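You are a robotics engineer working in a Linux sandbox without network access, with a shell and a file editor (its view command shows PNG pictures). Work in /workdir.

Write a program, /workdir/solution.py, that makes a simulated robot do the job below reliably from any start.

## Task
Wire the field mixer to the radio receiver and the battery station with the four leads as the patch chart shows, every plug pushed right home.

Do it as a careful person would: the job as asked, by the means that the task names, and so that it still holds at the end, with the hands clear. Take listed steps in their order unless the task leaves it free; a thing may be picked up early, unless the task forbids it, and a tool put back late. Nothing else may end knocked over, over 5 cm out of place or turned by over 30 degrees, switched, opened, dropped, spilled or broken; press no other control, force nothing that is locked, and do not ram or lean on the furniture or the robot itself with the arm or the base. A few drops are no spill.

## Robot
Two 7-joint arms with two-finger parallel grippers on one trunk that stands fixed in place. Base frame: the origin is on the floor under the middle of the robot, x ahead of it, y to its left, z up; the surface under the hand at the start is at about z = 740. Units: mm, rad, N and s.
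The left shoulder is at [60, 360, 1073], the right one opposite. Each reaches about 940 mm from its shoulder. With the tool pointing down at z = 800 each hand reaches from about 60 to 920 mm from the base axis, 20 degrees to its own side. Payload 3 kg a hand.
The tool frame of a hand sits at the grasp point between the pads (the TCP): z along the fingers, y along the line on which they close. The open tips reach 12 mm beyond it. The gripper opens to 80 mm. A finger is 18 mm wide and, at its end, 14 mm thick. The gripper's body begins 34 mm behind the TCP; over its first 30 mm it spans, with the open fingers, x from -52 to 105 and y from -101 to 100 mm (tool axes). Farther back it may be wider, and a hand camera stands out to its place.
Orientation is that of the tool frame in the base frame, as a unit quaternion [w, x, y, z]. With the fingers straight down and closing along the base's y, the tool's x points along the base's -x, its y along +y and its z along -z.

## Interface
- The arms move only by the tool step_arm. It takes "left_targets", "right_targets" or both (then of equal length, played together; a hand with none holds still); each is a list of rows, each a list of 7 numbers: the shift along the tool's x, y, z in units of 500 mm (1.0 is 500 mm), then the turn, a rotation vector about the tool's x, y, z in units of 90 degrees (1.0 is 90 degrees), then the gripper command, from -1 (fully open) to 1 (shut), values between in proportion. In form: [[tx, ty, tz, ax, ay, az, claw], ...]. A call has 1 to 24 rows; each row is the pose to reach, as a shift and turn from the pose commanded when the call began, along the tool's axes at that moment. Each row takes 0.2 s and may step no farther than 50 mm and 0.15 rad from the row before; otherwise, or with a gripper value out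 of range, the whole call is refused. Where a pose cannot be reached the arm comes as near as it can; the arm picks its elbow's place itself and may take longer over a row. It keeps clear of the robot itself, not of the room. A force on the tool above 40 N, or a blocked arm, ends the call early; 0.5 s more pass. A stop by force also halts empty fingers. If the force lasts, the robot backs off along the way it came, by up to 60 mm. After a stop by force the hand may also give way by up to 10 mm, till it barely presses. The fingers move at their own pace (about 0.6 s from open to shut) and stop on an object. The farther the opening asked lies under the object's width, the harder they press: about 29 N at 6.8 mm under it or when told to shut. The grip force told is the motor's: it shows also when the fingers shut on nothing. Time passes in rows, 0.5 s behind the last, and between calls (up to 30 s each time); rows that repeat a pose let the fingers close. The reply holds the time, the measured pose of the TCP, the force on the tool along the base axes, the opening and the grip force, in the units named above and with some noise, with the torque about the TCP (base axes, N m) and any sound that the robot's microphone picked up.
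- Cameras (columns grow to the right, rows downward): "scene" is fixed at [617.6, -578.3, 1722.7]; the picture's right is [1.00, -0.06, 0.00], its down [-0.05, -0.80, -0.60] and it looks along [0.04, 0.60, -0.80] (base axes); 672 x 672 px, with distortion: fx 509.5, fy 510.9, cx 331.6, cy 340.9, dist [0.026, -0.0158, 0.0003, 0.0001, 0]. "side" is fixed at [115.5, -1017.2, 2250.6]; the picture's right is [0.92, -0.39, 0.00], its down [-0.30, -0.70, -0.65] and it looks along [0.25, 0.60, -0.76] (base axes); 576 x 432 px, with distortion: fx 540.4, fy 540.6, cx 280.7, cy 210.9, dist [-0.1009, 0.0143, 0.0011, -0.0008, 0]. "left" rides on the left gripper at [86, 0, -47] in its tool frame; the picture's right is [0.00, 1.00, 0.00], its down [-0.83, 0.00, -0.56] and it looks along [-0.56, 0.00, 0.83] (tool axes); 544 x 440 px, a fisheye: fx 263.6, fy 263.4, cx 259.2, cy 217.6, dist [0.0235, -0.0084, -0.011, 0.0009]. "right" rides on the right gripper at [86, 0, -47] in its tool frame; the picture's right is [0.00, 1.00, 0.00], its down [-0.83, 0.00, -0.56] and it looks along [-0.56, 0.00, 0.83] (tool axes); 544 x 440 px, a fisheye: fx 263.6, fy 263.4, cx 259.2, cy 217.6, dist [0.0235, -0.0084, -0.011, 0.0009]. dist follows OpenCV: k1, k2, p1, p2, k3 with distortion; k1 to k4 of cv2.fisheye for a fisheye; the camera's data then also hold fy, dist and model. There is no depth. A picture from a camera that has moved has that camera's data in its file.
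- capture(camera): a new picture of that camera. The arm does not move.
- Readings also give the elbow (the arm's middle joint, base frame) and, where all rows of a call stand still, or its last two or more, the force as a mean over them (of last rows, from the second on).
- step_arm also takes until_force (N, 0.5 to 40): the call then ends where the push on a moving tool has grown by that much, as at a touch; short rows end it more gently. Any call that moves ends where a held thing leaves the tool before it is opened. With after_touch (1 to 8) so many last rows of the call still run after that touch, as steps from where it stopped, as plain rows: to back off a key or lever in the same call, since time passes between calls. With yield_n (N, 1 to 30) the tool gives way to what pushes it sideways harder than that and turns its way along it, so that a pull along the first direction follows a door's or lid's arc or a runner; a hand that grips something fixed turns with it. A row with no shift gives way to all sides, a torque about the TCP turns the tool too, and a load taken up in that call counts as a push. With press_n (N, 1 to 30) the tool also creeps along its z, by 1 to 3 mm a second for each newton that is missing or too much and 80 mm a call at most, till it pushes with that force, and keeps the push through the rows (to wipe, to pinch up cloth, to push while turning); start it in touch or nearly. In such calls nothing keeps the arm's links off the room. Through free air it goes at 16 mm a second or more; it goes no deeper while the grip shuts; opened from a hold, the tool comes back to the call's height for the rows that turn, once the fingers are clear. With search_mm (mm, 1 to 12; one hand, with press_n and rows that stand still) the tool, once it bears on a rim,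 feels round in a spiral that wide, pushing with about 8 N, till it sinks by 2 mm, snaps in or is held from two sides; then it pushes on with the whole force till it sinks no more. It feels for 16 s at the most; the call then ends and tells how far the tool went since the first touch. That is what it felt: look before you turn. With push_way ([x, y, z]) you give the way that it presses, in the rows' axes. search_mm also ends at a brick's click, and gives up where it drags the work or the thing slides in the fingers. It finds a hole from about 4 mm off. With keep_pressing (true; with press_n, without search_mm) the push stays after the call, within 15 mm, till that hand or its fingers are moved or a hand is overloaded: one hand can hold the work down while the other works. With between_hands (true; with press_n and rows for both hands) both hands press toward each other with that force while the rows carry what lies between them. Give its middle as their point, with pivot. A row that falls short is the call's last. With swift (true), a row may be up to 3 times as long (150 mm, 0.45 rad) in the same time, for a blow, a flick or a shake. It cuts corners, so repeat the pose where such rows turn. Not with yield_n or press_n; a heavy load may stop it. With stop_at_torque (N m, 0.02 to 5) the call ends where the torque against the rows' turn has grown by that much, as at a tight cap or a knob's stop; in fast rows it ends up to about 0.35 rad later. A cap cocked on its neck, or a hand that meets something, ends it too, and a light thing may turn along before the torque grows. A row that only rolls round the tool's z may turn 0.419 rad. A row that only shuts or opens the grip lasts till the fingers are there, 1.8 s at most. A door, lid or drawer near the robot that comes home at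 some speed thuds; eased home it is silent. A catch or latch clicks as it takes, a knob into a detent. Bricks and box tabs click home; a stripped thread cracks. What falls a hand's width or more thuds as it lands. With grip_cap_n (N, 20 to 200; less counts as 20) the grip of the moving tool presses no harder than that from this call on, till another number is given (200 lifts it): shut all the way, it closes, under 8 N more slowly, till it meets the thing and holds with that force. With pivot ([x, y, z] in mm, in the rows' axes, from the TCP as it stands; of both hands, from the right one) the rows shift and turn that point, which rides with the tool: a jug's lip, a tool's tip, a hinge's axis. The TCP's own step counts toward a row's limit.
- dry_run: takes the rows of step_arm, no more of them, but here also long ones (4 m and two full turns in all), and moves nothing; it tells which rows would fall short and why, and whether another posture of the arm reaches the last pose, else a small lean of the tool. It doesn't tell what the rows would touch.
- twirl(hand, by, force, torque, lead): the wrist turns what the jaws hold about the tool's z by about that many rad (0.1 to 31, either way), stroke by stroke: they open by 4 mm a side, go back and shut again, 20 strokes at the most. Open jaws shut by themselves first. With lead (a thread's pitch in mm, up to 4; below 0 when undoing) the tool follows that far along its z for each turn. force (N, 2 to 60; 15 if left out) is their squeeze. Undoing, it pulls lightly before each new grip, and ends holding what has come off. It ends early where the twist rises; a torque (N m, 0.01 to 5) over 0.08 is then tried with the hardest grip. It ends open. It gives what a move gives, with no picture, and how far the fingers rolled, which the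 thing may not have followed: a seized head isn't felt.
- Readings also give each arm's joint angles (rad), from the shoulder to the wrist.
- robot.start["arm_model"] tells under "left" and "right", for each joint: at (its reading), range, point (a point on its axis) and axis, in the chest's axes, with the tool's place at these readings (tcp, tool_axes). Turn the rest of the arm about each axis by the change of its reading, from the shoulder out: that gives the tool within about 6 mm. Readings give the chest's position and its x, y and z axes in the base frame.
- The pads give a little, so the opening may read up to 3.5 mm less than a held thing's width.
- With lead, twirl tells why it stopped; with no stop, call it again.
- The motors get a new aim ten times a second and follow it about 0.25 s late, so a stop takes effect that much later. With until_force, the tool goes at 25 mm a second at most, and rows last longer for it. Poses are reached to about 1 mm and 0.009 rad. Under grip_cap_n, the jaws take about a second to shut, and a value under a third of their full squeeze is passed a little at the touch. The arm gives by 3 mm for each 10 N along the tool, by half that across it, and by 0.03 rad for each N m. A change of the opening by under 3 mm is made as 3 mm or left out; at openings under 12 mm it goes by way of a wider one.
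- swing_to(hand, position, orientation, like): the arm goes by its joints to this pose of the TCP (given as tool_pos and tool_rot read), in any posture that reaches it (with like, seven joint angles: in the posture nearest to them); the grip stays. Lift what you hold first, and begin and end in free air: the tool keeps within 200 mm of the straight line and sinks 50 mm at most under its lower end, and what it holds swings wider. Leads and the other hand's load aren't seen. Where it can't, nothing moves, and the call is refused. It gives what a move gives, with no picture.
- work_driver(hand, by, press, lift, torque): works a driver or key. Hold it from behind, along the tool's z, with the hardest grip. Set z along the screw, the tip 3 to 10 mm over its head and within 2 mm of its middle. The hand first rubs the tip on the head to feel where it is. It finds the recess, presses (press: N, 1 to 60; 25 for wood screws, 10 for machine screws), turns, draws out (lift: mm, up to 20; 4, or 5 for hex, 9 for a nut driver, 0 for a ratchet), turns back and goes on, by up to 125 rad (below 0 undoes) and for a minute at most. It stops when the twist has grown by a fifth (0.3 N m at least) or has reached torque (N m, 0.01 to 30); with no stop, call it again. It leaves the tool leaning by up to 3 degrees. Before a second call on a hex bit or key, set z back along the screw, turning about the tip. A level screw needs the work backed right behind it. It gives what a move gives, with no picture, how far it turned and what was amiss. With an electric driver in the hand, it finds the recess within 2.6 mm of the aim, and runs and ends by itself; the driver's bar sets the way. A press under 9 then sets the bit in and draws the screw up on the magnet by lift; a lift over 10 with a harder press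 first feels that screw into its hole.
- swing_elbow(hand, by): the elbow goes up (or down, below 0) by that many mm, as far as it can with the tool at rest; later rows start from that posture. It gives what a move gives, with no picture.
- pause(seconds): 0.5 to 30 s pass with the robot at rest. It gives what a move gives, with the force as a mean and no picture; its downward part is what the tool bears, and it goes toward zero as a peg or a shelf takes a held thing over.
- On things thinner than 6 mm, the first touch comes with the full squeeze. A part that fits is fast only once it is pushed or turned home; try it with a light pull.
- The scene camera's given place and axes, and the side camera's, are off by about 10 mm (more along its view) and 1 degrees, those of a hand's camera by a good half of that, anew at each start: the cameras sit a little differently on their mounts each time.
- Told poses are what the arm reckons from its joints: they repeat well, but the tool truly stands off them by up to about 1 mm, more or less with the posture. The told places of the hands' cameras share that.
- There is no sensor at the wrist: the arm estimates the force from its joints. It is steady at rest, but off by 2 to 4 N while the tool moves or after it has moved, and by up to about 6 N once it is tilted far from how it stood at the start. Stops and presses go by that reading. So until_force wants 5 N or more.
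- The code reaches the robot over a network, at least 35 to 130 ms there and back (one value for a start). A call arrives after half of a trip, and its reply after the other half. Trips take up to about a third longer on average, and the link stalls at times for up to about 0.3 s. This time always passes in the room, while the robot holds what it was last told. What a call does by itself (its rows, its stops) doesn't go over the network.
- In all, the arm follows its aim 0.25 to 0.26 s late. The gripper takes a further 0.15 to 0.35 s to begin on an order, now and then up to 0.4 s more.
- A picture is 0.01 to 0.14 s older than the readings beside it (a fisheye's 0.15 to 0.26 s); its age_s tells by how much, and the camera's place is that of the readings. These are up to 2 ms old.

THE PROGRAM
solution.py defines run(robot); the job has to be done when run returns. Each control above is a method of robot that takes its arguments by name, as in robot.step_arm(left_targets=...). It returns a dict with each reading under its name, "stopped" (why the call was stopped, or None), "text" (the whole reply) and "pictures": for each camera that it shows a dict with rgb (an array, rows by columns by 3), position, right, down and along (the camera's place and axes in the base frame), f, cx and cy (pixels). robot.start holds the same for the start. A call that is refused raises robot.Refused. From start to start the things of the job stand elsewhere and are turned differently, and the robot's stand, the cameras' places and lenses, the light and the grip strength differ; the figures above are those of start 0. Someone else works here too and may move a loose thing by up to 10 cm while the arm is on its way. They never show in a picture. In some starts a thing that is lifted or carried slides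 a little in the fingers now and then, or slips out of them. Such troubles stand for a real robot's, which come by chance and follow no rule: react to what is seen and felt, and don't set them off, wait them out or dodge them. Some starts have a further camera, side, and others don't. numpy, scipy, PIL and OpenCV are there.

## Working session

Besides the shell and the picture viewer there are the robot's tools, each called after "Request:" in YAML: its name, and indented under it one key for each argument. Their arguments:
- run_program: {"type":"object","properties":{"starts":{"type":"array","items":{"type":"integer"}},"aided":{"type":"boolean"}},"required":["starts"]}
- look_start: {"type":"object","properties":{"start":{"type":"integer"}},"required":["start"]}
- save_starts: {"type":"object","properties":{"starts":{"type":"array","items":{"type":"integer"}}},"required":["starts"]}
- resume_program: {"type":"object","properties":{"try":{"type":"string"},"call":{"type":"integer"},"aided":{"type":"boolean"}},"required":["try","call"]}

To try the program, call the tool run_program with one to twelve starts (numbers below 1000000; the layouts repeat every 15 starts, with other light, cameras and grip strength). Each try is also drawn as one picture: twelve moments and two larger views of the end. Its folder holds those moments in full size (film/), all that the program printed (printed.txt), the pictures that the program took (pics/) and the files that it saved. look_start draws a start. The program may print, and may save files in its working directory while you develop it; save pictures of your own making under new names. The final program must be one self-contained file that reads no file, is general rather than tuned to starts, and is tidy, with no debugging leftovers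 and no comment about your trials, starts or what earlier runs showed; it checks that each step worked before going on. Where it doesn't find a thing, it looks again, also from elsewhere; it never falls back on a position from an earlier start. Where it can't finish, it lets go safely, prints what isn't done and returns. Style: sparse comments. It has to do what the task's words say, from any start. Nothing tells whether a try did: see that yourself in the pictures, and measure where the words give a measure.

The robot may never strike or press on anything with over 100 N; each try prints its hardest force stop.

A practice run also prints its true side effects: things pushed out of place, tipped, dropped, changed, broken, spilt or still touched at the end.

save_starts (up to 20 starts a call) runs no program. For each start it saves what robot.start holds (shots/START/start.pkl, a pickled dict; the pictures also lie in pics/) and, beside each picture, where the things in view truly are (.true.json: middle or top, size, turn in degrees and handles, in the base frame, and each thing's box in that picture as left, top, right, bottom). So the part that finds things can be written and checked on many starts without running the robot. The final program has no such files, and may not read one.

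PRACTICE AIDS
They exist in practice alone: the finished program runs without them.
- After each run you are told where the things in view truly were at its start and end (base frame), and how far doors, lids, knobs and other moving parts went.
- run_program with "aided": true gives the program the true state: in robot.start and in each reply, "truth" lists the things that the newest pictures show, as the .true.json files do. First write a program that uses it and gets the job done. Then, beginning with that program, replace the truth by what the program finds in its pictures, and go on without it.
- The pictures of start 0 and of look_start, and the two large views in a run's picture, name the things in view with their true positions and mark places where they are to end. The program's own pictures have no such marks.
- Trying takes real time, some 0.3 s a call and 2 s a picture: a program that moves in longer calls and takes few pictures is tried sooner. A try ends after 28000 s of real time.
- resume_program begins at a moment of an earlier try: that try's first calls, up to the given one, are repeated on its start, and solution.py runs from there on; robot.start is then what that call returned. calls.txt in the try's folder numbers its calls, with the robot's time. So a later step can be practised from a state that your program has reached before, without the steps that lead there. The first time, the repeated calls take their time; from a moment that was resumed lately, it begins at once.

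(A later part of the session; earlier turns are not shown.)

```bash
cd /workdir/runs; grep "^#" 028_start31/dbg.txt | grep -v "# pic\|# plugs\|# dev\|# closer\|# laid\|# held0" | cut -c1-150 | head -260
```

```text
# ===== advance ['yellow', ('mixer', 'TC')] call 41
# rake [ 916.72 -254.32  754.32  187.05  -25.      0.  ] 2.94 -45.45
# lower [ 0.58  0.12  1.48 -0.18  0.34 -0.26] [-1.1  0.7  2.7] 
# ===== advance ['yellow', ('mixer', 'TC')] call 50
# rake [ 885.29 -251.76  754.32  187.49  -25.      0.  ] 32.88 -20.23
# lower [ 0.31 -0.14  1.08 -0.05 -0.03 -0.35] [ 1.3 -1.   1.5] 
# ===== advance ['yellow', ('mixer', 'TC')] call 60
# lower [ 0.31 -0.03  2.43 -0.15 -0.25 -0.13] [-3.3 -1.4  5.4] 
# SETBACK the yellow plug is not in the fingers
# lower [ 0.57 -0.35  0.33  0.12  0.16  0.15] [ 1.6 -0.6 -1.4] 
# ===== advance ['yellow', ('mixer', 'TC')] call 79
# lower [ 0.23  0.4   2.53 -0.21 -0.32 -0.1 ] [-2.9  0.1  4.8] 
# held [22.06  1.34 -9.32  0.45  1.42] share 0.88 rise 1.09 tilt 0.42 10.60 [(array([-1.58, -1.16,  0.04]), 90)]
# hole [739.17 148.6  791.68] [-0.02 -0.38  0.98] [742.44 208.89 790.7   -3.1 ]
# push 14.66 -0.83 0.64 [ 0.7  1.  -0.3] [-0.83 -0.01  0.19] False 
# push 14.48 1.43 6.41 [ 6.6  3.3 -1.8] [ 1.43 -0.14  0.29] False 
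# push 12.36 0.32 3.19 [3.3 2.  1. ] [ 0.31 -0.19  0.53] False 
# push 11.14 0.93 4.76 [4.9 2.4 0.4] [0.93 0.11 0.53] False 
# push 8.95 0.16 2.38 [2.4 0.3 1.8] [ 0.14 -0.28  0.57] False 
# push 7.74 0.99 5.98 [6.1 2.  1. ] [ 0.97 -0.39  0.57] False 
# push 7.25 1.63 7.97 [8.1 2.1 0.5] [ 1.58 -0.9   0.71] False 
# push 7.07 2.43 9.05 [9.2 2.5 0.4] [ 2.36 -1.35  0.54] False 
# push 6.37 2.73 10.46 [10.6  2.3  0.2] [ 2.63 -1.9   0.07] False 
# push 6.15 3.52 11.37 [11.4  0.3 -1.1] [ 3.4  -2.32  0.14] False 
# hold [-0.18  0.87  0.38 -0.12  0.11 -0.88] [ -1.5   1.5 -22.9] [ -3.55  -1.13 -12.95] 100.96
# push 5.96 2.81 9.64 [ 9.8  2.7 -0.2] [ 2.76 -0.94  0.04] False 
# push 2.43 1.80 7.12 [7.2 1.2 0.4] [ 1.73 -1.34  0.07] True 
# push 1.42 2.13 8.68 [ 8.8  2.  -0.4] [ 2.06 -1.36  0.13] False 
# push 1.42 3.13 8.87 [8.9 0.3 0. ] [ 3.04 -1.79  0.19] False 
# push 1.34 4.03 13.70 [13.9  3.4 -1.5] [ 3.94 -1.84  0.19] False 
# ===== advance ['yellow', ('mixer', 'TC')] call 142
# gap yellow -0.24 share 0.85 true [2.5]
# ===== advance ['white', ('mixer', 'DC')] call 144
# lower [ 0.51  0.17  2.03 -0.1  -0.21  0.12] [-2.4 -0.2  4.2] 
# wide search mixer 0 5
# held [22.14  1.08 -8.45  0.29  2.58] share 0.88 rise 1.46 tilt 1.58 10.60 [(array([-1.02,  2.5 ,  5.62]), 90)]
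# hole [726.8  105.01 787.83] [ 0.15  2.22 -2.79] [733.52 202.56 790.63  -3.94]
# push 11.60 0.12 1.00 [ 1.  -0.1  0.2] [ 0.16  0.71 -0.04] False 
# push 9.41 0.30 0.79 [ 0.8  0.1 -0.1] [ 0.33  0.44 -0.04] False 
# push 6.52 -0.16 1.42 [ 1.4 -0.3 -0.1] [-0.15  0.18 -0.34] False 
# push 4.40 -0.01 0.95 [ 0.9 -0.7  0.4] [ 0.02  0.42 -0.14] False 
# push 2.31 0.29 0.87 [ 0.8 -1.1  0.1] [ 0.3   0.16 -0.14] False 
# push 0.72 1.09 3.29 [ 3.2 -1.4  0.3] [1.1  0.19 0.36] False 
# push -1.06 1.09 4.30 [ 4.2 -1.6  2.6] [1.1  0.17 2.06] False 
# hold [-0.5   0.55  0.25 -0.04  0.42 -0.56] [  3.5   0.2 -22.1] [ -2.19  -0.49 -11.14] 109.79
# push -2.08 2.00 5.00 [ 4.9 -1.6  2.4] [ 1.99 -0.11  0.3 ] False 
# push -3.96 2.60 9.34 [9.4 0.6 1.4] [ 2.6  -0.08 -0.18] False 
# push -5.17 3.90 11.93 [12.1  2.1  0.2] [ 3.88 -0.3  -0.34] False 
# push -8.60 2.98 7.35 [ 7.2 -2.4  1.4] [ 2.95 -0.65 -0.17] True 
# ===== advance ['white', ('mixer', 'DC')] call 188
# gap white -0.96 share 0.97 true [-5.1]
# ===== advance ['white', ('station', 'DC')] call 190
# lower [-0.23 -0.18  0.03  0.06  0.25 -0.15] [ 1.1  0.2 -0.9] 
# wide search station 0 2
# held [21.78  0.96 -7.93  0.19  2.24] share 0.75 rise -0.08 tilt 1.24 10.30 [(array([4.2 , 2.56, 2.4 ]), 91)]
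# hole [716.17 -79.63 788.2 ] [-0.   -0.07 -3.07] [718.22 -44.62 791.27  -3.35]
# push 12.27 0.80 0.19 [ 0.2  0.2 -0.2] [ 0.83  0.51 -0.44] False 
# push 9.28 0.32 -0.18 [-0.2 -0.4  0.4] [ 0.33  0.17 -0.24] False 
# push 7.38 0.91 -0.17 [-0.2 -0.5  0.8] [ 0.92  0.12 -0.14] False 
# push 4.89 0.92 -0.68 [-0.7 -0.3  0.6] [ 0.92 -0.03 -0.14] False 
# push 3.09 1.59 2.54 [2.6 1.  0.3] [1.61 0.33 0.06] False 
# push 1.82 2.30 6.35 [ 6.5  2.4 -0.6] [ 2.3   0.01 -0.04] False 
# push 1.61 3.12 7.21 [ 7.3  1.3 -0.5] [ 3.11 -0.3   0.06] False 
# hold [-0.2   0.84 -0.31 -0.26 -0.37 -0.79] [ -0.2   0.8 -23.3] [ -3.13  -0.4  -12.29] 89.96
# push 0.58 1.98 4.95 [5.  0.7 1.1] [1.99 0.22 0.2 ] False 
# push -0.39 3.49 9.47 [9.5 0.3 0.4] [ 3.49 -0.1   0.01] False 
# push -4.10 2.28 4.82 [ 4.8 -0.4  1.4] [ 2.28 -0.05  0.01] True 
# ===== advance ['white', ('station', 'DC')] call 228
# gap white 1.12 share 0.94 true [-4.9]
# ===== advance ['yellow', ('station', 'TC')] call 230
# lower [ 0.12  0.11  0.33 -0.02 -0.25  0.04] [ 2.3 -0.1  1.7] 
# held [22.16  0.39 -7.53 -0.28  1.45] share 0.94 rise 0.79 tilt 0.45 10.60 [(array([-0.03,  0.4 ,  0.21]), 90)]
# hole [727.4   -8.07 790.98] [-0.   -0.03 -0.27] [725.78 -43.   791.26  -2.65]
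# push 15.12 -0.33 -0.27 [-0.3 -0.6  0.5] [-0.32  0.17 -1.05] False 
# push 12.51 -0.43 -1.15 [-1.2 -1.1  0.3] [-0.43  0.16 -1.15] False 
# push 10.63 0.15 2.71 [ 2.7 -0.3  0.3] [ 0.17  0.34 -0.05] False 
# push 9.34 0.81 3.27 [3.3 0.5 1.3] [0.82 0.05 0.75] False 
# push 7.56 0.82 5.21 [ 5.2 -0.3  2. ] [0.82 0.07 0.85] False 
# push 5.52 0.14 2.99 [3.  0.1 1.7] [0.14 0.11 0.5 ] False 
# push 4.43 0.90 4.04 [ 4.  -0.9  1.2] [0.92 0.33 0.6 ] False 
# push 3.42 1.51 8.26 [ 8.2 -1.5  0.4] [1.53 0.4  0.61] False 
# push 2.85 1.92 10.48 [10.4 -1.9  0.2] [1.93 0.2  0.6 ] False 
# push 2.55 2.62 11.39 [11.3 -2.3 -0.1] [2.64 0.26 0.58] False 
# hold [-0.04 -0.22  1.1   0.4  -0.14  0.7 ] [  1.   -1.2 -22.7] [ -2.54   0.64 -11.45] 123.16
# push 2.16 2.60 11.19 [11.1 -2.1  0.3] [ 2.6  -0.05 -0.38] False 
# push -1.45 1.50 6.18 [ 6.1 -1.8  0.5] [ 1.5  -0.02 -0.4 ] True 
# push -2.74 1.77 9.23 [ 9.1 -3.1 -0.7] [ 1.79  0.25 -0.65] False 
# push -2.84 2.67 10.45 [10.3 -3.4 -0.8] [ 2.7   0.63 -0.54] False 
# push -2.93 3.57 14.37 [14.2 -4.1 -1.8] [ 3.63  1.08 -0.41] False 
# ===== advance ['yellow', ('station', 'TC')] call 273
# gap yellow 0.14 share 0.88 true [-1.0]
# ===== advance ['blue', ('receiver', 'B')] call 275
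# lower [-0.22 -0.28  0.23  0.49 -0.06 -0.17] [1.3 0.8 1.2] 
# held [21.73  0.37 -5.98 -0.43  1.8 ] share 1.00 rise 1.52 tilt 0.80 12.40 [(array([ 0.5 , -0.06,  0.09]), 90)]
# hole [750.76 431.28 790.71] [ 0.01  0.19 -0.06] [752.65 466.04 790.77  -3.11]
# push 31.15 -0.38 -0.63 [-0.6  0.6  0.5] [-0.39 -0.12 -0.23] False 
# push 28.83 -0.20 0.89 [0.9 0.2 2.2] [-0.2   0.14  0.27] False 
# push 26.63 -0.00 0.42 [ 0.4 -0.4  1.1] [ 0.    0.11 -0.03] False 
# push 23.93 -0.20 -0.23 [-0.2  0.5 -0.8] [-0.2   0.08  0.07] False 
# push 21.13 -0.50 0.22 [ 0.2 -0.4 -0.6] [-0.5   0.04 -0.03] False 
# push 19.43 0.29 4.01 [ 4.  -0.3  0.6] [ 0.29  0.   -0.13] False 
# push 18.42 0.91 6.20 [ 6.2 -0.2 -0.5] [ 0.91  0.12 -0.03] False 
# push 16.82 0.38 2.92 [ 2.9 -0.5  0.1] [0.39 0.06 0.07] False 
# push 14.61 0.06 2.27 [ 2.2 -1.4  0.2] [ 0.08  0.25 -0.03] False 
# push 13.01 0.52 3.39 [ 3.3 -1.8  0.2] [ 0.53  0.14 -0.03] False 
# push 11.81 1.10 7.19 [ 7.1 -1.8 -0.6] [ 1.11  0.05 -0.03] False 
# push 11.52 1.80 8.59 [ 8.5 -1.9 -1. ] [1.81 0.11 0.03] False 
# push 10.61 1.89 12.23 [12.2 -0.9 -1.6] [1.92 0.41 0.23] False 
# ===== advance ['blue', ('receiver', 'B')] call 312
# gap blue 11.21 share 0.97 true [10.3]
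# pinch 15.21 0.08 [-1.5  4.  10.9] [0.43 0.51 6.3 ] [10.3] [[754.9, 461.5, -3.0]]
# pinch 11.61 0.63 [-3.   1.6 12.3] [-0.01  0.49  6.42] [10.3] [[754.9, 461.5, -3.0]]
# pinch 8.01 1.03 [-4.6  3.8 13.7] [-0.33  0.67  6.27] [10.3] [[754.9, 461.5, -3.0]]
# pinch 4.41 0.99 [-5.2  4.4 13. ] [-0.82  1.14  6.63] [10.3] [[754.9, 461.5, -3.0]]
# pinch 0.81 0.60 [-5.9  2.5 11.4] [-0.68  1.32  6.53] [10.3] [[754.9, 461.5, -3.0]]
# ===== advance ['blue', ('receiver', 'B')] call 329
# gap blue 12.76 share 0.94 true [12.7]
# pinch 16.76 0.77 [-3.7 -0.4 10.8] [0.61 0.76 6.35] [12.7] [[754.9, 461.5, -3.0]]
# pinch 13.16 0.33 [-1.7 -0.4 10.8] [0.66 0.53 6.77] [11.7] [[754.9, 461.5, -3.0]]
# pinch 9.56 1.75 [-5.3  1.4 12.4] [-0.17  1.01  6.2 ] [11.7] [[754.9, 461.5, -3.0]]
# pinch 5.96 0.33 [-7.2  3.1 11.9] [-0.08  1.48  6.76] [11.7] [[754.9, 461.5, -3.0]]
# pinch 2.36 0.66 [-5.1  3.1 10.3] [-0.06  1.65  6.54] [11.7] [[754.9, 461.5, -3.0]]
# ===== advance ['blue', ('receiver', 'B')] call 346
# gap blue 13.19 share 0.94 true [12.9]
# pinch 17.19 -0.32 [-1.6 -0.4 11.1] [0.95 0.15 6.44] [12.8] [[754.9, 461.5, -3.0]]
# pinch 13.59 0.45 [-2.4  1.8 10.9] [1.09 0.53 6.46] [12.8] [[754.9, 461.5, -3.0]]
# pinch 9.99 0.68 [-3.2  2.1 10.8] [0.26 0.7  6.49] [11.8] [[754.9, 461.5, -3.0]]
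# pinch 6.39 0.36 [-4.5  2.4 11.8] [-0.15  1.18  6.34] [11.8] [[754.9, 461.5, -3.0]]
# pinch 2.79 0.10 [-4.4  2.2 11. ] [0.07 1.45 6.92] [11.8] [[754.9, 461.5, -3.0]]
# ===== advance ['blue', ('receiver', 'B')] call 363
# gap blue 13.04 share 0.97 true [12.3]
# pinch 17.04 -0.18 [-3.4  0.5  9.6] [-0.26 -0.18  6.55] [12.3] [[754.9, 461.5, -3.0]]
# pinch 13.44 0.58 [-3.4 -0.2 10.2] [ 0.09 -0.31  6.46] [12.3] [[754.9, 461.5, -3.0]]
# pinch 9.84 1.51 [-3.4  1.4 10.9] [-0.45  0.16  6.49] [11.3] [[754.9, 461.5, -3.0]]
# pinch 6.24 2.09 [-10.2   1.7  11.9] [-2.05  0.63  6.35] [9.3] [[754.9, 461.5, -3.0]]
# pinch 2.64 1.62 [-9.6  2.1 11. ] [-2.93  0.6   6.33] [6.3] [[754.8, 460.6, -2.0]]
# ===== advance ['blue', ('receiver', 'B')] call 380
# gap blue 6.27 share 0.91 true [6.7]
# regrip 0.00 160.55 [ 0.65 -0.3   0.43  0.01  0.03 -0.05] [0.  2.2 1.1]
# levelled [0.4 0.6 0.8] [(array([-0.39, -0.15,  0.12]), 89)]
# push 5.82 2.04 9.11 [ 9.1 -0.4 -0.7] [ 2.03 -0.12 -0.12] False 
# push 4.82 2.04 8.02 [ 8.1  1.6 -0.9] [ 2.03 -0.16  0.28] False 
# push 4.82 3.03 8.87 [8.9 0.5 0.4] [ 3.02 -0.37  0.3 ] False 
# push 3.21 2.43 9.11 [9.2 1.9 0.7] [ 2.42 -0.21  0.3 ] False 
# push 2.40 2.62 9.25 [9.3 1.  1.4] [ 2.6  -0.39  0.2 ] False 
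# push 0.49 1.71 7.55 [7.6 0.9 0.3] [ 1.69 -0.31 -0.07] False 
# push -0.49 1.72 8.45 [8.5 1.  1.8] [ 1.69 -0.72 -0.09] True 
# push -1.21 2.02 8.40 [ 8.4 -0.1  0. ] [ 1.99 -0.66 -0.04] False 
# push -1.31 2.95 11.28 [11.3  0.1 -0.8] [ 2.92 -0.7  -0.04] False 
# push -1.41 3.85 14.00 [14.  -0.4 -1.7] [ 3.82 -0.75 -0.04] False 
# ===== advance ['blue', ('receiver', 'B')] call 400
# gap blue -0.49 share 0.94 true [-0.4]
# ===== advance ['blue', ('mixer', 'IN 3')] call 402
# lower [ 0.36  0.01  0.43 -0.06 -0.13  0.12] [0.3 1.6 2. ] 
# wide search mixer 1 5
# held [21.21  0.44 -6.4  -0.36  1.58] share 1.00 rise 1.08 tilt 0.58 12.70 [(array([-0.32,  0.29, -0.05]), 90)]
# hole [741.77 225.92 790.48] [-0.   -0.1  -0.13] [740.88 206.04 790.61  -2.57]
# push 31.29 -0.21 0.92 [ 0.9 -0.4 -0.2] [-0.19  0.38  0.04] False 
# push 29.18 0.08 1.64 [ 1.6 -0.9 -0.6] [0.1  0.47 0.04] False 
# push 26.17 -0.70 0.52 [ 0.5 -0.5 -0.7] [-0.69  0.37 -0.26] False 
# push 23.89 -0.50 0.95 [ 0.9 -1.2 -1. ] [-0.49  0.26 -0.16] False 
# push 21.48 -0.52 0.04 [ 0.  -0.8 -0.5] [-0.51  0.36 -0.26] False 
# push 19.67 0.17 2.55 [ 2.5 -1.2 -1. ] [ 0.19  0.44 -0.26] False 
# push 18.18 0.67 5.14 [ 5.1 -1.1 -2. ] [ 0.67  0.15 -0.26] False 
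# push 15.97 -0.21 1.81 [ 1.8 -0.2 -0.9] [-0.18  0.61  0.01] False 
# push 13.78 -0.23 2.14 [ 2.1 -1.  -1.2] [-0.21  0.31  0.01] False 
# push 12.18 0.26 5.10 [ 5.1 -0.2 -1.6] [ 0.27  0.32 -0.09] False 
# push 11.69 1.11 6.81 [ 6.8 -0.3 -2.6] [1.12 0.36 0.06] False 
# push 11.23 1.61 8.15 [ 8.2  1.  -1.5] [1.62 0.21 0.26] False 
# push 10.92 2.30 9.55 [ 9.5 -1.4 -1.8] [2.31 0.29 0.45] False 
# push 10.53 2.91 11.62 [11.6 -0.6 -2.3] [2.92 0.17 0.68] False 
# push 10.33 2.80 12.24 [12.2 -1.1 -2.7] [2.8  0.04 0.23] False 
# push 6.23 1.20 8.19 [ 8.1 -2.1 -0.7] [1.21 0.12 0.56] False 
# push 4.03 1.50 9.12 [ 9.1 -0.7  0.1] [1.51 0.2  0.54] False 
# push 1.81 1.79 8.59 [ 8.5 -2.1  0.6] [1.81 0.49 0.54] False 
# push -0.08 2.40 10.30 [10.3 -0.2 -0.8] [2.42 0.37 0.57] True 
# push -0.18 3.29 12.94 [12.9 -1.1 -1.4] [3.32 0.43 0.57] False 
# ===== advance ['blue', ('mixer', 'IN 3')] call 441
# gap blue -0.54 share 0.88 true [0.0]
# ===== advance ['red', ('receiver', 'A')] call 443
# lower [ 0.63 -0.37  0.33 -0.05 -0.12  0.17] [0.  0.6 0.9] 
# held [21.58  0.47 -6.4  -0.06  1.86] share 1.00 rise 1.34 tilt 0.86 12.40 [(array([0.32, 0.36, 0.19]), 90)]
# hole [755.11 500.02 790.78] [0.   0.03 0.02] [753.76 465.02 790.76  -2.2 ]
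# push 31.92 0.45 0.20 [0.2 0.  0.3] [ 0.46  0.16 -0.55] False 
# push 29.92 0.95 -0.89 [-0.9 -0.3  0.2] [ 0.96  0.17 -0.75] False 
# push 27.02 0.54 1.85 [ 1.8 -1.3  1.8] [ 0.55  0.47 -0.05] False 
# push 24.93 0.60 0.29 [0.3 0.3 1.8] [0.62 0.39 0.15] False 
# push 22.44 0.61 -0.80 [-0.8  0.1  1.6] [ 0.61  0.19 -0.15] False 
# push 20.14 0.80 2.19 [2.2 0.3 1.3] [ 0.81  0.19 -0.15] False 
# push 18.83 1.58 3.62 [ 3.6 -0.7  2.1] [ 1.59  0.31 -0.25] False 
# push 17.74 2.21 4.94 [ 4.9 -1.2  1.5] [ 2.21  0.02 -0.34] False 
# push 14.42 0.29 1.51 [ 1.5 -0.4  1.7] [ 0.3   0.28 -0.61] False 
# push 12.63 0.74 1.32 [ 1.3 -0.5  1.6] [ 0.75  0.2  -0.51] False 
# push 11.33 1.73 5.41 [ 5.4 -0.3  1. ] [ 1.74  0.31 -0.41] False 
# push 10.93 2.60 6.81 [ 6.8 -0.3  0.3] [ 2.61  0.26 -0.41] False 
# push 10.04 2.71 8.56 [ 8.6  0.9 -0.2] [ 2.71  0.02 -0.61] False 
# push 9.16 2.83 9.19 [ 9.2  0.  -0.2] [ 2.81 -0.58 -0.5 ] False 
# push 8.67 3.33 10.62 [10.6 -0.6 -0.6] [ 3.31 -0.72 -0.6 ] False 
# ===== advance ['red', ('receiver', 'A')] call 482
# gap red 11.30 share 0.94 true [10.8]
# pinch 15.30 0.30 [-3.   0.7  9. ] [0.23 0.12 6.31] [10.8] [[756.9, 461.5, -3.0]]
# pinch 11.70 -0.16 [-1.1  0.4  9.8] [-0.02  0.19  6.83] [10.8] [[756.9, 461.5, -3.0]]
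# pinch 8.10 1.15 [-6.1  0.3 11.8] [-1.14  0.36  6.77] [10.8] [[756.9, 461.5, -3.0]]
# pinch 4.50 0.91 [-6.2  2.  10.3] [-1.03  1.13  6.64] [10.8] [[756.9, 461.5, -3.0]]
# pinch 0.90 0.52 [-2.5  4.9  9.8] [0.21 1.4  6.53] [11.8] [[756.9, 461.5, -3.0]]
# ===== advance ['red', ('receiver', 'A')] call 499
# gap red 12.84 share 0.91 true [11.9]
# pinch 16.84 0.00 [-1.3  0.1  9.7] [1.01 0.18 6.56] [11.9] [[756.9, 461.5, -3.0]]
# pinch 13.24 0.46 [-3.5 -0.9 10.8] [0.66 0.06 6.48] [11.9] [[756.9, 461.5, -3.0]]
# pinch 9.64 1.39 [-4.8 -0.3  9.6] [-0.17  0.33  6.41] [11.9] [[756.9, 461.5, -3.0]]
# pinch 6.04 -0.03 [-5.7  3.5  9.4] [-0.27  0.8   6.67] [11.9] [[756.9, 461.5, -3.0]]
# pinch 2.44 0.60 [-4.1  2.8  9.8] [-0.15  0.87  6.45] [11.9] [[756.9, 461.5, -3.0]]
# ===== advance ['red', ('receiver', 'A')] call 516
# gap red 13.22 share 0.97 true [12.9]
# pinch 17.22 0.35 [-3.4 -1.4  9.6] [ 0.26 -0.34  6.45] [12.9] [[757.9, 461.5, -3.0]]
# pinch 13.62 -0.09 [-3.3 -1.4 10.3] [ 0.7  -0.17  6.67] [11.9] [[757.9, 461.5, -3.0]]
# pinch 10.02 1.54 [-4.   0.2  9.7] [-0.33  0.01  6.5 ] [11.9] [[757.9, 461.5, -3.0]]
# pinch 6.42 0.33 [-4.8  0.6  9.7] [-0.94  0.88  6.55] [11.9] [[757.9, 461.5, -3.0]]
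# pinch 2.82 0.07 [-5.1  0.6 10.6] [-0.22  1.05  6.53] [11.9] [[757.9, 461.5, -3.0]]
# ===== advance ['red', ('receiver', 'A')] call 533
# gap red 13.28 share 0.97 true [13.3]
# pinch 17.28 -0.40 [0.  0.9 0.1] [0. 0. 0.] [13.3] [[757.9, 461.5, -3.0]]
# pinch 13.68 0.36 [ 0.1  1.4 10.3] [0.61 0.25 6.57] [13.3] [[757.9, 461.5, -3.0]]
# pinch 10.08 0.09 [-2.   2.7 10.4] [0.28 0.82 6.6 ] [12.3] [[757.9, 461.5, -3.0]]
# pinch 6.48 0.78 [-2.1  2.9 11.1] [-0.43  1.1   6.45] [12.3] [[757.9, 461.5, -3.0]]
# pinch 2.88 0.22 [-4.   2.6 11.4] [-0.21  1.17  6.53] [12.3] [[757.9, 461.5, -3.0]]
# ===== advance ['red', ('receiver', 'A')] call 550
# gap red 13.31 share 1.00 true [12.4]
# pinch 17.31 0.47 [-5.1  0.8 11.3] [0.46 0.05 6.35] [12.4] [[757.9, 461.5, -3.0]]
# pinch 13.71 -0.16 [-5.  -0.5 10.4] [0.6  0.22 6.57] [12.4] [[757.9, 461.5, -3.0]]
# pinch 10.11 1.47 [-4.2 -0.6 10.8] [-0.43  0.3   6.4 ] [12.4] [[757.9, 461.5, -3.0]]
# pinch 6.51 0.05 [-5.6  0.1 10.6] [-0.34  1.07  6.85] [12.4] [[757.9, 461.5, -3.0]]
# pinch 2.91 0.69 [-3.8  0.4 11.8] [-0.52  1.34  6.93] [12.4] [[757.9, 461.5, -3.0]]
# ===== advance ['red', ('receiver', 'A')] call 567
# gap red 13.25 share 1.00 true [12.6]
# pinch 17.25 0.13 [0.3 0.8 1.7] [0. 0. 0.] [12.6] [[757.9, 461.5, -3.0]]
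# pinch 13.65 0.59 [-2.7  1.7 10.7] [0.8  0.06 6.17] [12.6] [[757.9, 461.5, -3.0]]
# pinch 10.05 1.72 [-5.5  0.7 11.4] [-0.03  0.23  6.4 ] [12.6] [[757.9, 461.5, -3.0]]
# pinch 6.45 0.11 [-5.1  2.2 10.9] [-0.34  0.9   6.76] [12.6] [[757.9, 461.5, -3.0]]
# pinch 2.85 0.75 [-4.3  2.4 11.5] [-0.32  0.87  6.43] [12.6] [[757.9, 461.5, -3.0]]
# ===== advance ['red', ('receiver', 'A')] call 584
# gap red 12.99 share 0.97 true [12.8]
# pinch 16.99 -0.34 [0.2 1.4 0. ] [0. 0. 0.] [12.8] [[757.9, 461.5, -3.0]]
# pinch 13.39 0.12 [-4.1 -0.4  9.9] [0.36 0.01 6.68] [12.8] [[757.9, 461.5, -3.0]]
# pinch 9.79 1.75 [-4.   1.2 11. ] [-0.07  0.48  6.61] [12.8] [[757.9, 461.5, -3.0]]
# pinch 6.19 0.33 [-4.1  1.7 10.7] [-0.08  0.95  6.57] [12.8] [[757.9, 461.5, -3.0]]
# pinch 2.59 0.07 [-1.5  2.  11.1] [0.45 1.32 6.45] [12.8] [[757.9, 461.5, -3.0]]
# ===== advance ['red', ('receiver', 'A')] call 601
# gap red 12.98 share 0.97 true [12.7]
# pinch 16.98 0.37 [-3.3  1.   9.9] [-0.05  0.26  6.57] [12.7] [[757.9, 461.5, -3.0]]
# pinch 13.38 0.13 [-2.   2.5  8.3] [0.5  0.73 6.48] [12.7] [[757.9, 461.5, -3.0]]
# pinch 9.78 1.56 [-5.2  1.9  9.8] [-0.24  0.81  6.22] [12.7] [[757.9, 460.5, -3.0]]
# pinch 6.18 0.14 [-1.9  1.6 11. ] [-0.24  0.78  6.47] [12.7] [[757.9, 460.5, -3.0]]
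# pinch 2.58 0.68 [-3.2  1.4 12.3] [-0.72  1.05  6.55] [12.7] [[757.9, 460.5, -3.0]]
# ===== advance ['red', ('mixer', 'IN 1')] call 618
# lower [ 0.05 -0.54  0.63  0.09 -0.1   0.01] [-0.1  1.3 -0.8] 
# held [21.89  0.49 -6.51 -0.11  2.02] share 0.94 rise 1.61 tilt 1.02 12.40 [(array([-0.21,  0.08,  0.52]), 90)]
# hole [746.16 305.97 790.63] [0.   0.1  0.02] [741.77 205.96 790.6   -2.51]
# push 31.41 -0.10 -0.73 [-0.7  0.8  0. ] [-0.09  0.21 -0.11] False 
# push 29.30 0.29 0.32 [ 0.3 -0.5 -1.2] [0.3  0.4  0.09] False 
```

```bash
cd /workdir/dev; wc -l p/*.py; cat p/00_dbg.py; cat p/10_base.py
```

```text
   56 p/00_dbg.py
  245 p/10_base.py
  160 p/20_rings.py
   46 p/30_chart.py
  143 p/40_plugs.py
  527 p/50_job.py
 1177 total
import pickle as _pk, time as _tm, numpy as _np
_np.set_printoptions(precision=2, suppress=True, linewidth=220)
_LOG=[]; _F=None; _CALLS=[0]; TRUTH={}
def log(*a):
    global _F
    if _F is None: _F=open('dbg.txt','w')
    _F.write('# '+' '.join((f'{x:.2f}' if isinstance(x,(float,_np.floating)) else str(x)) for x in a)+'\n'); _F.flush()
def log_read(arm,reply):
    global _F
    if _F is None: _F=open('dbg.txt','w')
    ex=[l[:110] for l in reply.get('text','').split('\n') if l and not l.startswith(('t:','left_','right_','chest','left joints','right joints'))]
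    _F.write(f"t {reply.get('t')} {arm.name[0]} {arm.pose} e{(arm.pose-arm.aim)[:3]} F{arm.force} op {arm.opening} {ex or ''}\n"); _F.flush()
def log_picture(arm,reply,tag,cam=None):
    cam=cam or arm.name
    TRUTH['now']=reply.get('truth')
    e=dict(tag=tag,cam=cam,pic=reply['pictures'][cam],pose=arm.pose.copy(),mount=arm.mount.copy(),white=arm.white.copy(),truth=reply.get('truth'),opening=arm.opening)
    with open('log.pk','ab') as f: _pk.dump(e,f)
    _LOG.append(tag); log('pic',len(_LOG)-1,tag,cam)
def outside(arm,tag,cam='scene'):
    log_picture(arm,arm.robot.capture(camera=cam),tag,cam)
def truth(name):
    return [t for t in (TRUTH.get('now') or []) if t['name']==name]
def _plugs(colour): return truth(colour+' plug')
def true_plugs(colour): return [(t['centre'],t['tilt']) for t in _plugs(colour)]
def true_offset(plug):
    mid=plug.point((plug.kind.pin-40)/2)
    return [((_np.array(t['centre'])-mid)@plug.axes,t['tilt']) for t in _plugs(plug.colour) if _np.linalg.norm(t['centre']-mid)<30]
_FULL={'mixer':('field mixer',48.3),'receiver':('radio receiver',47.2),'station':('battery station',49.2)}
def true_device(d):
    return [(_np.array(t['centre'])-way(t['yaw']+90)*_FULL[d.name][1])[:2].round(1).tolist()+[t['yaw']+90] for t in truth(_FULL[d.name][0])]
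def true_gap(colour,hole):
    return [round(float(hole[0]-t['centre'][0]+(KINDS[colour].pin-40)/2),1) for t in _plugs(colour) if _np.linalg.norm(t['centre']-hole)<45]
MISAIM={}; CAP=dict(setbacks=5,time=1300)
RESUME=None
class _Count:
    def __init__(s,r): s._r=r; s.start=r.start; s.Refused=r.Refused
    def __getattr__(s,n):
        f=getattr(s._r,n)
        def g(*a,**k): _CALLS[0]+=1; return f(*a,**k)
        return g
def snapshot(job,name,args):
    log('=====',name,[a for a in args if isinstance(a,(str,tuple))],'call',_CALLS[0])
    arm=lambda a:dict(mount=a.mount,told_mount=a.told_mount,white=a.white,aim=a.aim,width=a.width,held=a.held and (a.held.colour,a.held.place))
    d=dict(call=_CALLS[0],left=arm(job.left),right=arm(job.right),board=job.board and job.board.place,devices={n:d.place for n,d in job.devices.items()},
           clues={c:(a.name,p) for c,(a,p) in job.clues.items()},rest={k:v for k,v in vars(job).items() if k not in('left','right','board','devices','clues','mishaps')})
    with open('state.pk','ab') as f: _pk.dump(d,f)
    if job.setbacks>=CAP['setbacks'] or max(job.left.time,job.right.time)>CAP['time']: print('debug cap'); raise SystemExit
def restore(job):
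    job.left.robot=job.right.robot=_Count(job.left.robot)
    if RESUME:
        d=_pk.loads(RESUME); _CALLS[0]=d['call']
        for a in (job.left,job.right):
            vars(a).update(d[a.name]); a.held=a.held and Plug(*a.held); a.read(a.robot.start); a.aim=a.pose
        job.board=None if d['board'] is None else Device('mixer',d['board']); job.devices={n:Device(n,p) for n,p in d['devices'].items()}
        job.clues={c:(getattr(job,a),p) for c,(a,p) in d['clues'].items()}; vars(job).update(d['rest'])
    return job
"""Wires the field mixer to the radio receiver and the battery station as the patch chart shows.

Lengths are in mm and angles in degrees. A pose is (x, y, z, heading, lean, roll): heading is the
way a held plug points, lean tips the hand back from it, and roll turns the hand about it.
"""
import collections
import itertools

import cv2
import numpy as np
from scipy import ndimage
from scipy.optimize import least_squares
from scipy.spatial.transform import Rotation

UP = np.array([0.0, 0.0, 1.0])
FLIP = np.diag([-1.0, 1.0, -1.0])
TABLE = 740.0
BOARD_THICKNESS = 11.0
SOCKET_HEIGHT = 51.0
RING_RADIUS, RING_SCORE = 10.6, 0.2

# Sockets from left to right, as on the chart, each with its offset from the middle of the face.
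SOCKETS = {
    "receiver": {"A": 35.0, "B": -35.0},
    "mixer": {"IN 1": 100.0, "IN 2": 60.0, "IN 3": 20.0, "IN 4": -20.0, "TC": -60.0, "DC": -100.0},
    "station": {"TC": 35.0, "DC": -35.0},
}
DEVICE_OFFSETS = {"receiver": 260.0, "mixer": 0.0, "station": -250.0}
# In this order a hand that is rolled for reach finds no plug in its way.
ORDER = [("mixer", "TC"), ("mixer", "DC"), ("station", "DC"), ("station", "TC"), ("receiver", "B"), ("receiver", "A")]
TOPS = {"receiver": 26.0, "mixer": 34.0, "station": 34.0}
# How far from the socket, and at what outward lean, the second hand presses on a device's top.
HOLDS = {"mixer": (135.0, 28.0), "station": (107.0, 42.0)}

# Stall is how far a plug stands out where it meets the socket's spring. Mixes are weights of red,
# green and blue that are all high on that colour alone.
Kind = collections.namedtuple("Kind", "radius pin_radius pin stall mixes")
KINDS = {
    "red": Kind(7.0, 3.2, 30.0, 11.5, ((1.7, -4.25, 2.55), (1.9, -1.9, 0.0))),
    "blue": Kind(7.0, 3.2, 30.0, 11.5, ((0.0, -2.2, 2.2), (-1.8, 0.0, 1.8))),
    "yellow": Kind(6.0, 1.75, 14.0, 6.0, ((-0.8, 1.7, -0.9), (0.0, 1.0, -1.0))),
    "white": Kind(6.0, 2.75, 10.0, 5.0, ((0.0, 0.0, 0.6), (0.6, 0.0, 0.0))),
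}
BARREL, BOOT_RADIUS = 30.0, 3.5
HOME_GAP = 1.8
# A light push doesn't shove a free device; a firm one, in N, overcomes any socket's spring.
LIGHT_PUSH, FIRM_PUSH = 10.5, 24.0

LEAN, RAKE_LEAN = 8.0, -25.0
GRIP_BACK = 22.0
IN_HAND = np.array([0.0, 0.0, 0.0, 0.0, LEAN, 0.0])
TRAVEL_HEIGHT = 960.0
TIME_LIMIT = 2700.0
LOOKOUTS = ((520, 720), (690, -310), (480, 420), (480, 130), (480, -80), (430, -330), (720, 700), (380, 750))


class Setback(Exception):
    """A step did not work out."""


def way(heading):
    return np.array([np.cos(np.radians(heading)), np.sin(np.radians(heading)), 0.0])


def heading_of(vector):
    return np.degrees(np.arctan2(vector[1], vector[0]))


def wrap(angle):
    return (angle + 180.0) % 360.0 - 180.0


def pose_at(point, heading, lean=0.0, roll=0.0):
    return np.array([*point, heading, lean, roll], float)


def shifted(pose, shift):
    return pose + [*shift, 0, 0, 0]


def fingertip_drop(lean):
    """How far the fingers' lowest corner lies under the TCP."""
    return 12 * np.cos(np.radians(lean)) + 9 * abs(np.sin(np.radians(lean)))


def camera_axes(picture):
    u, _, v = np.linalg.svd(np.array([picture["right"], picture["down"], picture["along"]]).T)
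    return u @ v


def attitude(pose):
    return Rotation.from_euler("ZYX", [pose[3], -pose[4], pose[5]], degrees=True).as_matrix() @ FLIP


class View:
    """A hand camera's picture; mount holds the camera's shift from the TCP and a correction of its axes."""

    def __init__(self, picture, mount, white, pose):
        self.picture, self.mount, self.pose = picture, mount, pose
        self.rgb = (picture["rgb"] / white).astype(np.float32)
        self.gray = self.rgb.mean(2)
        self.told = camera_axes(picture)

    def frame(self, mount=None):
        mount = self.mount if mount is None else mount
        return self.pose[:3] + self.told @ mount[:3], self.told @ Rotation.from_rotvec(mount[3:]).as_matrix()

    def project(self, points, mount=None):
        eye, axes = self.frame(mount)
        q, lens = (points - eye) @ axes, self.picture
        r = np.hypot(q[..., 0], q[..., 1]) + 1e-9
        angle = np.arctan2(r, q[..., 2])
        near = np.minimum(angle, 1.25) ** 2
        gain = angle * (1 + sum(k * near ** (i + 1) for i, k in enumerate(lens["dist"]))) / r
        return np.stack([lens["f"] * gain * q[..., 0] + lens["cx"], lens["fy"] * gain * q[..., 1] + lens["cy"]], -1)

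    def amount(self, colour):
        return np.maximum((self.rgb @ np.float32(KINDS[colour].mixes).T).min(2), 0)

    def sample(self, image, points):
        return cv2.remap(image, self.project(points).astype(np.float32), None, cv2.INTER_CUBIC)


class Arm:
    def __init__(self, robot, name):
        self.robot, self.name = robot, name
        self.side = 1 if name == "left" else -1
        self.shoulder = np.array(robot.start["arm_model"][name]["point"][0]) + robot.start["chest position"]
        self.aim, self.held, self.tare = np.zeros(6), None, np.zeros(3)
        self.read(robot.start)
        self.aim, self.width = self.pose, min(80.0, self.opening)
        picture = robot.start["pictures"][name]
        self.told_mount = np.r_[camera_axes(picture).T @ (picture["position"] - self.pose[:3]), 0, 0, 0]
        self.mount, self.white = self.told_mount.copy(), np.full(3, 105.0)

    def read(self, reply):
        w, *xyz = reply[self.name + "_tool_rot"]
        turn = Rotation.from_matrix(Rotation.from_quat([*xyz, w]).as_matrix() @ FLIP)
        heading, pitch, roll = turn.as_euler("ZYX", degrees=True)
        self.pose = pose_at(reply[self.name + "_tool_pos"], self.aim[3] + wrap(heading - self.aim[3]), -pitch, roll)
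        self.force = np.array(reply[self.name + "_ft_force"], float)
        self.opening, self.time = reply[self.name + "_opening"], reply["t"]
        self.stopped, self.text = reply.get("stopped"), reply.get("text", "")
        log_read(self, reply)  #DBG

    def play(self, poses, **options):
        """Runs through the poses from the last aim on; tells whether it got to the end."""
        for first in range(0, len(poses), 24):
            part, axes = poses[first:first + 24], attitude(self.aim)
            rows = [[*(axes.T @ (pose[:3] - self.aim[:3]) / 500),
                     *(Rotation.from_matrix(axes.T @ attitude(pose)).as_rotvec() / (np.pi / 2)),
                     1 - self.width / 40] for pose in part]
            reply = self.robot.step_arm(**{self.name + "_targets": np.array(rows).tolist()}, **options)
            self.aim = (self.aim + part[-1]) / 2 if reply["stopped"] else part[-1]
            self.read(reply)
            if self.stopped or "press_n" in options:
                self.aim = self.pose
            if self.stopped:
                return False
        return True

    def path(self, start, end, step=45.0, eased=False):
        change = end - start
        count = max(1, np.linalg.norm(change[:3]) / step, np.abs(change[3:]).sum() / 8)
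        share = np.linspace(0, 1, int(np.ceil(count * (np.pi / 2 if eased else 1))) + 1)[1:]
        if eased:
            share = (1 - np.cos(np.pi * share)) / 2
        return [start + change * s for s in share]

    def move(self, *poses, step=45.0, eased=False, settle=0, **options):
        """Moves through free air, from the measured pose on."""
        self.aim = self.pose
        rows = []
        for start, end in zip((self.aim, *poses), poses):
            rows += self.path(start, end, step, eased)
        return self.play(rows + rows[-1:] * settle, **options)

    def go(self, *poses, **options):
        if not self.move(*poses, **options):
            raise Setback(f"the {self.name} hand was stopped: {self.stopped}")
        if np.linalg.norm(self.pose[:3] - poses[-1][:3]) > 12 or abs(self.pose[3] - poses[-1][3]) > 8:
            raise Setback(f"the {self.name} hand fell short")

    def grip(self, width):
        self.width = width
        self.play([self.aim])

    def lower(self, pose):
        """Comes down to the pose along the fingers' last stretch, feeling for anything in the way."""
        self.go(shifted(pose, UP * 22), settle=1)
        if not any(self.move(shifted(pose, UP * 2), step=4, until_force=8) for _ in range(2)):
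            raise Setback(f"something is under the {self.name} hand's fingers")
        self.move(pose, settle=2)
        log("lower", self.pose - pose, self.force, (self.stopped or "")[:70])  #DBG

    def exerted(self):
        return self.tare - self.force

    def press(self, wanted, steer=True):
        """Takes a small step towards exerting that force. Steering undoes the side load of the arm's uneven give."""
        along = wanted / np.linalg.norm(wanted)
        lacking = wanted - self.exerted()
        aside = lacking - along * (lacking @ along)
        aside *= steer * np.clip(1 - 1 / (np.linalg.norm(aside) + 1e-9), 0, 1)
        return self.play([shifted(self.aim, along * np.clip(lacking @ along / 4, 1, 2.5) + np.clip(aside / 4, -1, 1))] * 3)

    def back_off(self, distance):
        """Draws the fingers back along their length."""
        self.go(shifted(self.pose, -distance * attitude(self.pose)[:, 2]), step=15)

    def spare_reach(self, pose):
        """How much farther out the wrist could go at that pose."""
        axis = attitude(pose)[:, 2]
        wrist = pose[:3] - 207 * axis - self.shoulder
        outward = wrist - axis * (wrist @ axis)
        return 719 - np.linalg.norm(wrist - 88 * outward / np.linalg.norm(outward))

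    def within_reach(self, pose, spare=15):
        inward = -way(heading_of(pose[:3] - self.shoulder))
        while self.spare_reach(pose) < spare:
            pose = shifted(pose, inward * 4)
        return pose

    def nearest_heading(self, point, heading):
        """The heading, or the nearest to it, that the wrist can turn to at that point."""
        middle = heading_of(point - self.shoulder) - 45 * self.side
        return middle + np.clip(wrap(heading - middle), -155, 155)

    def pose_for(self, front, heading, twist=0.0, held=None):
        """The pose that holds the plug level with the front of its barrel at that point."""
        held = held or self.held
        turn = Rotation.from_euler("ZX", [heading, twist], degrees=True).as_matrix() @ held.axes.T
        yaw, pitch, roll = Rotation.from_matrix(turn @ attitude(IN_HAND) @ FLIP).as_euler("ZYX", degrees=True)
        return pose_at(front - turn @ held.place[:3], heading + wrap(yaw - heading), -pitch, roll)

    def holding(self):
        """The held plug as it stands now."""
        return self.held.carried(IN_HAND, self.pose)

    def look(self, tag=""):
        reply = self.robot.capture(camera=self.name)
        log_picture(self, reply, tag)  #DBG
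        return View(reply["pictures"][self.name], self.mount, self.white, self.pose)
```

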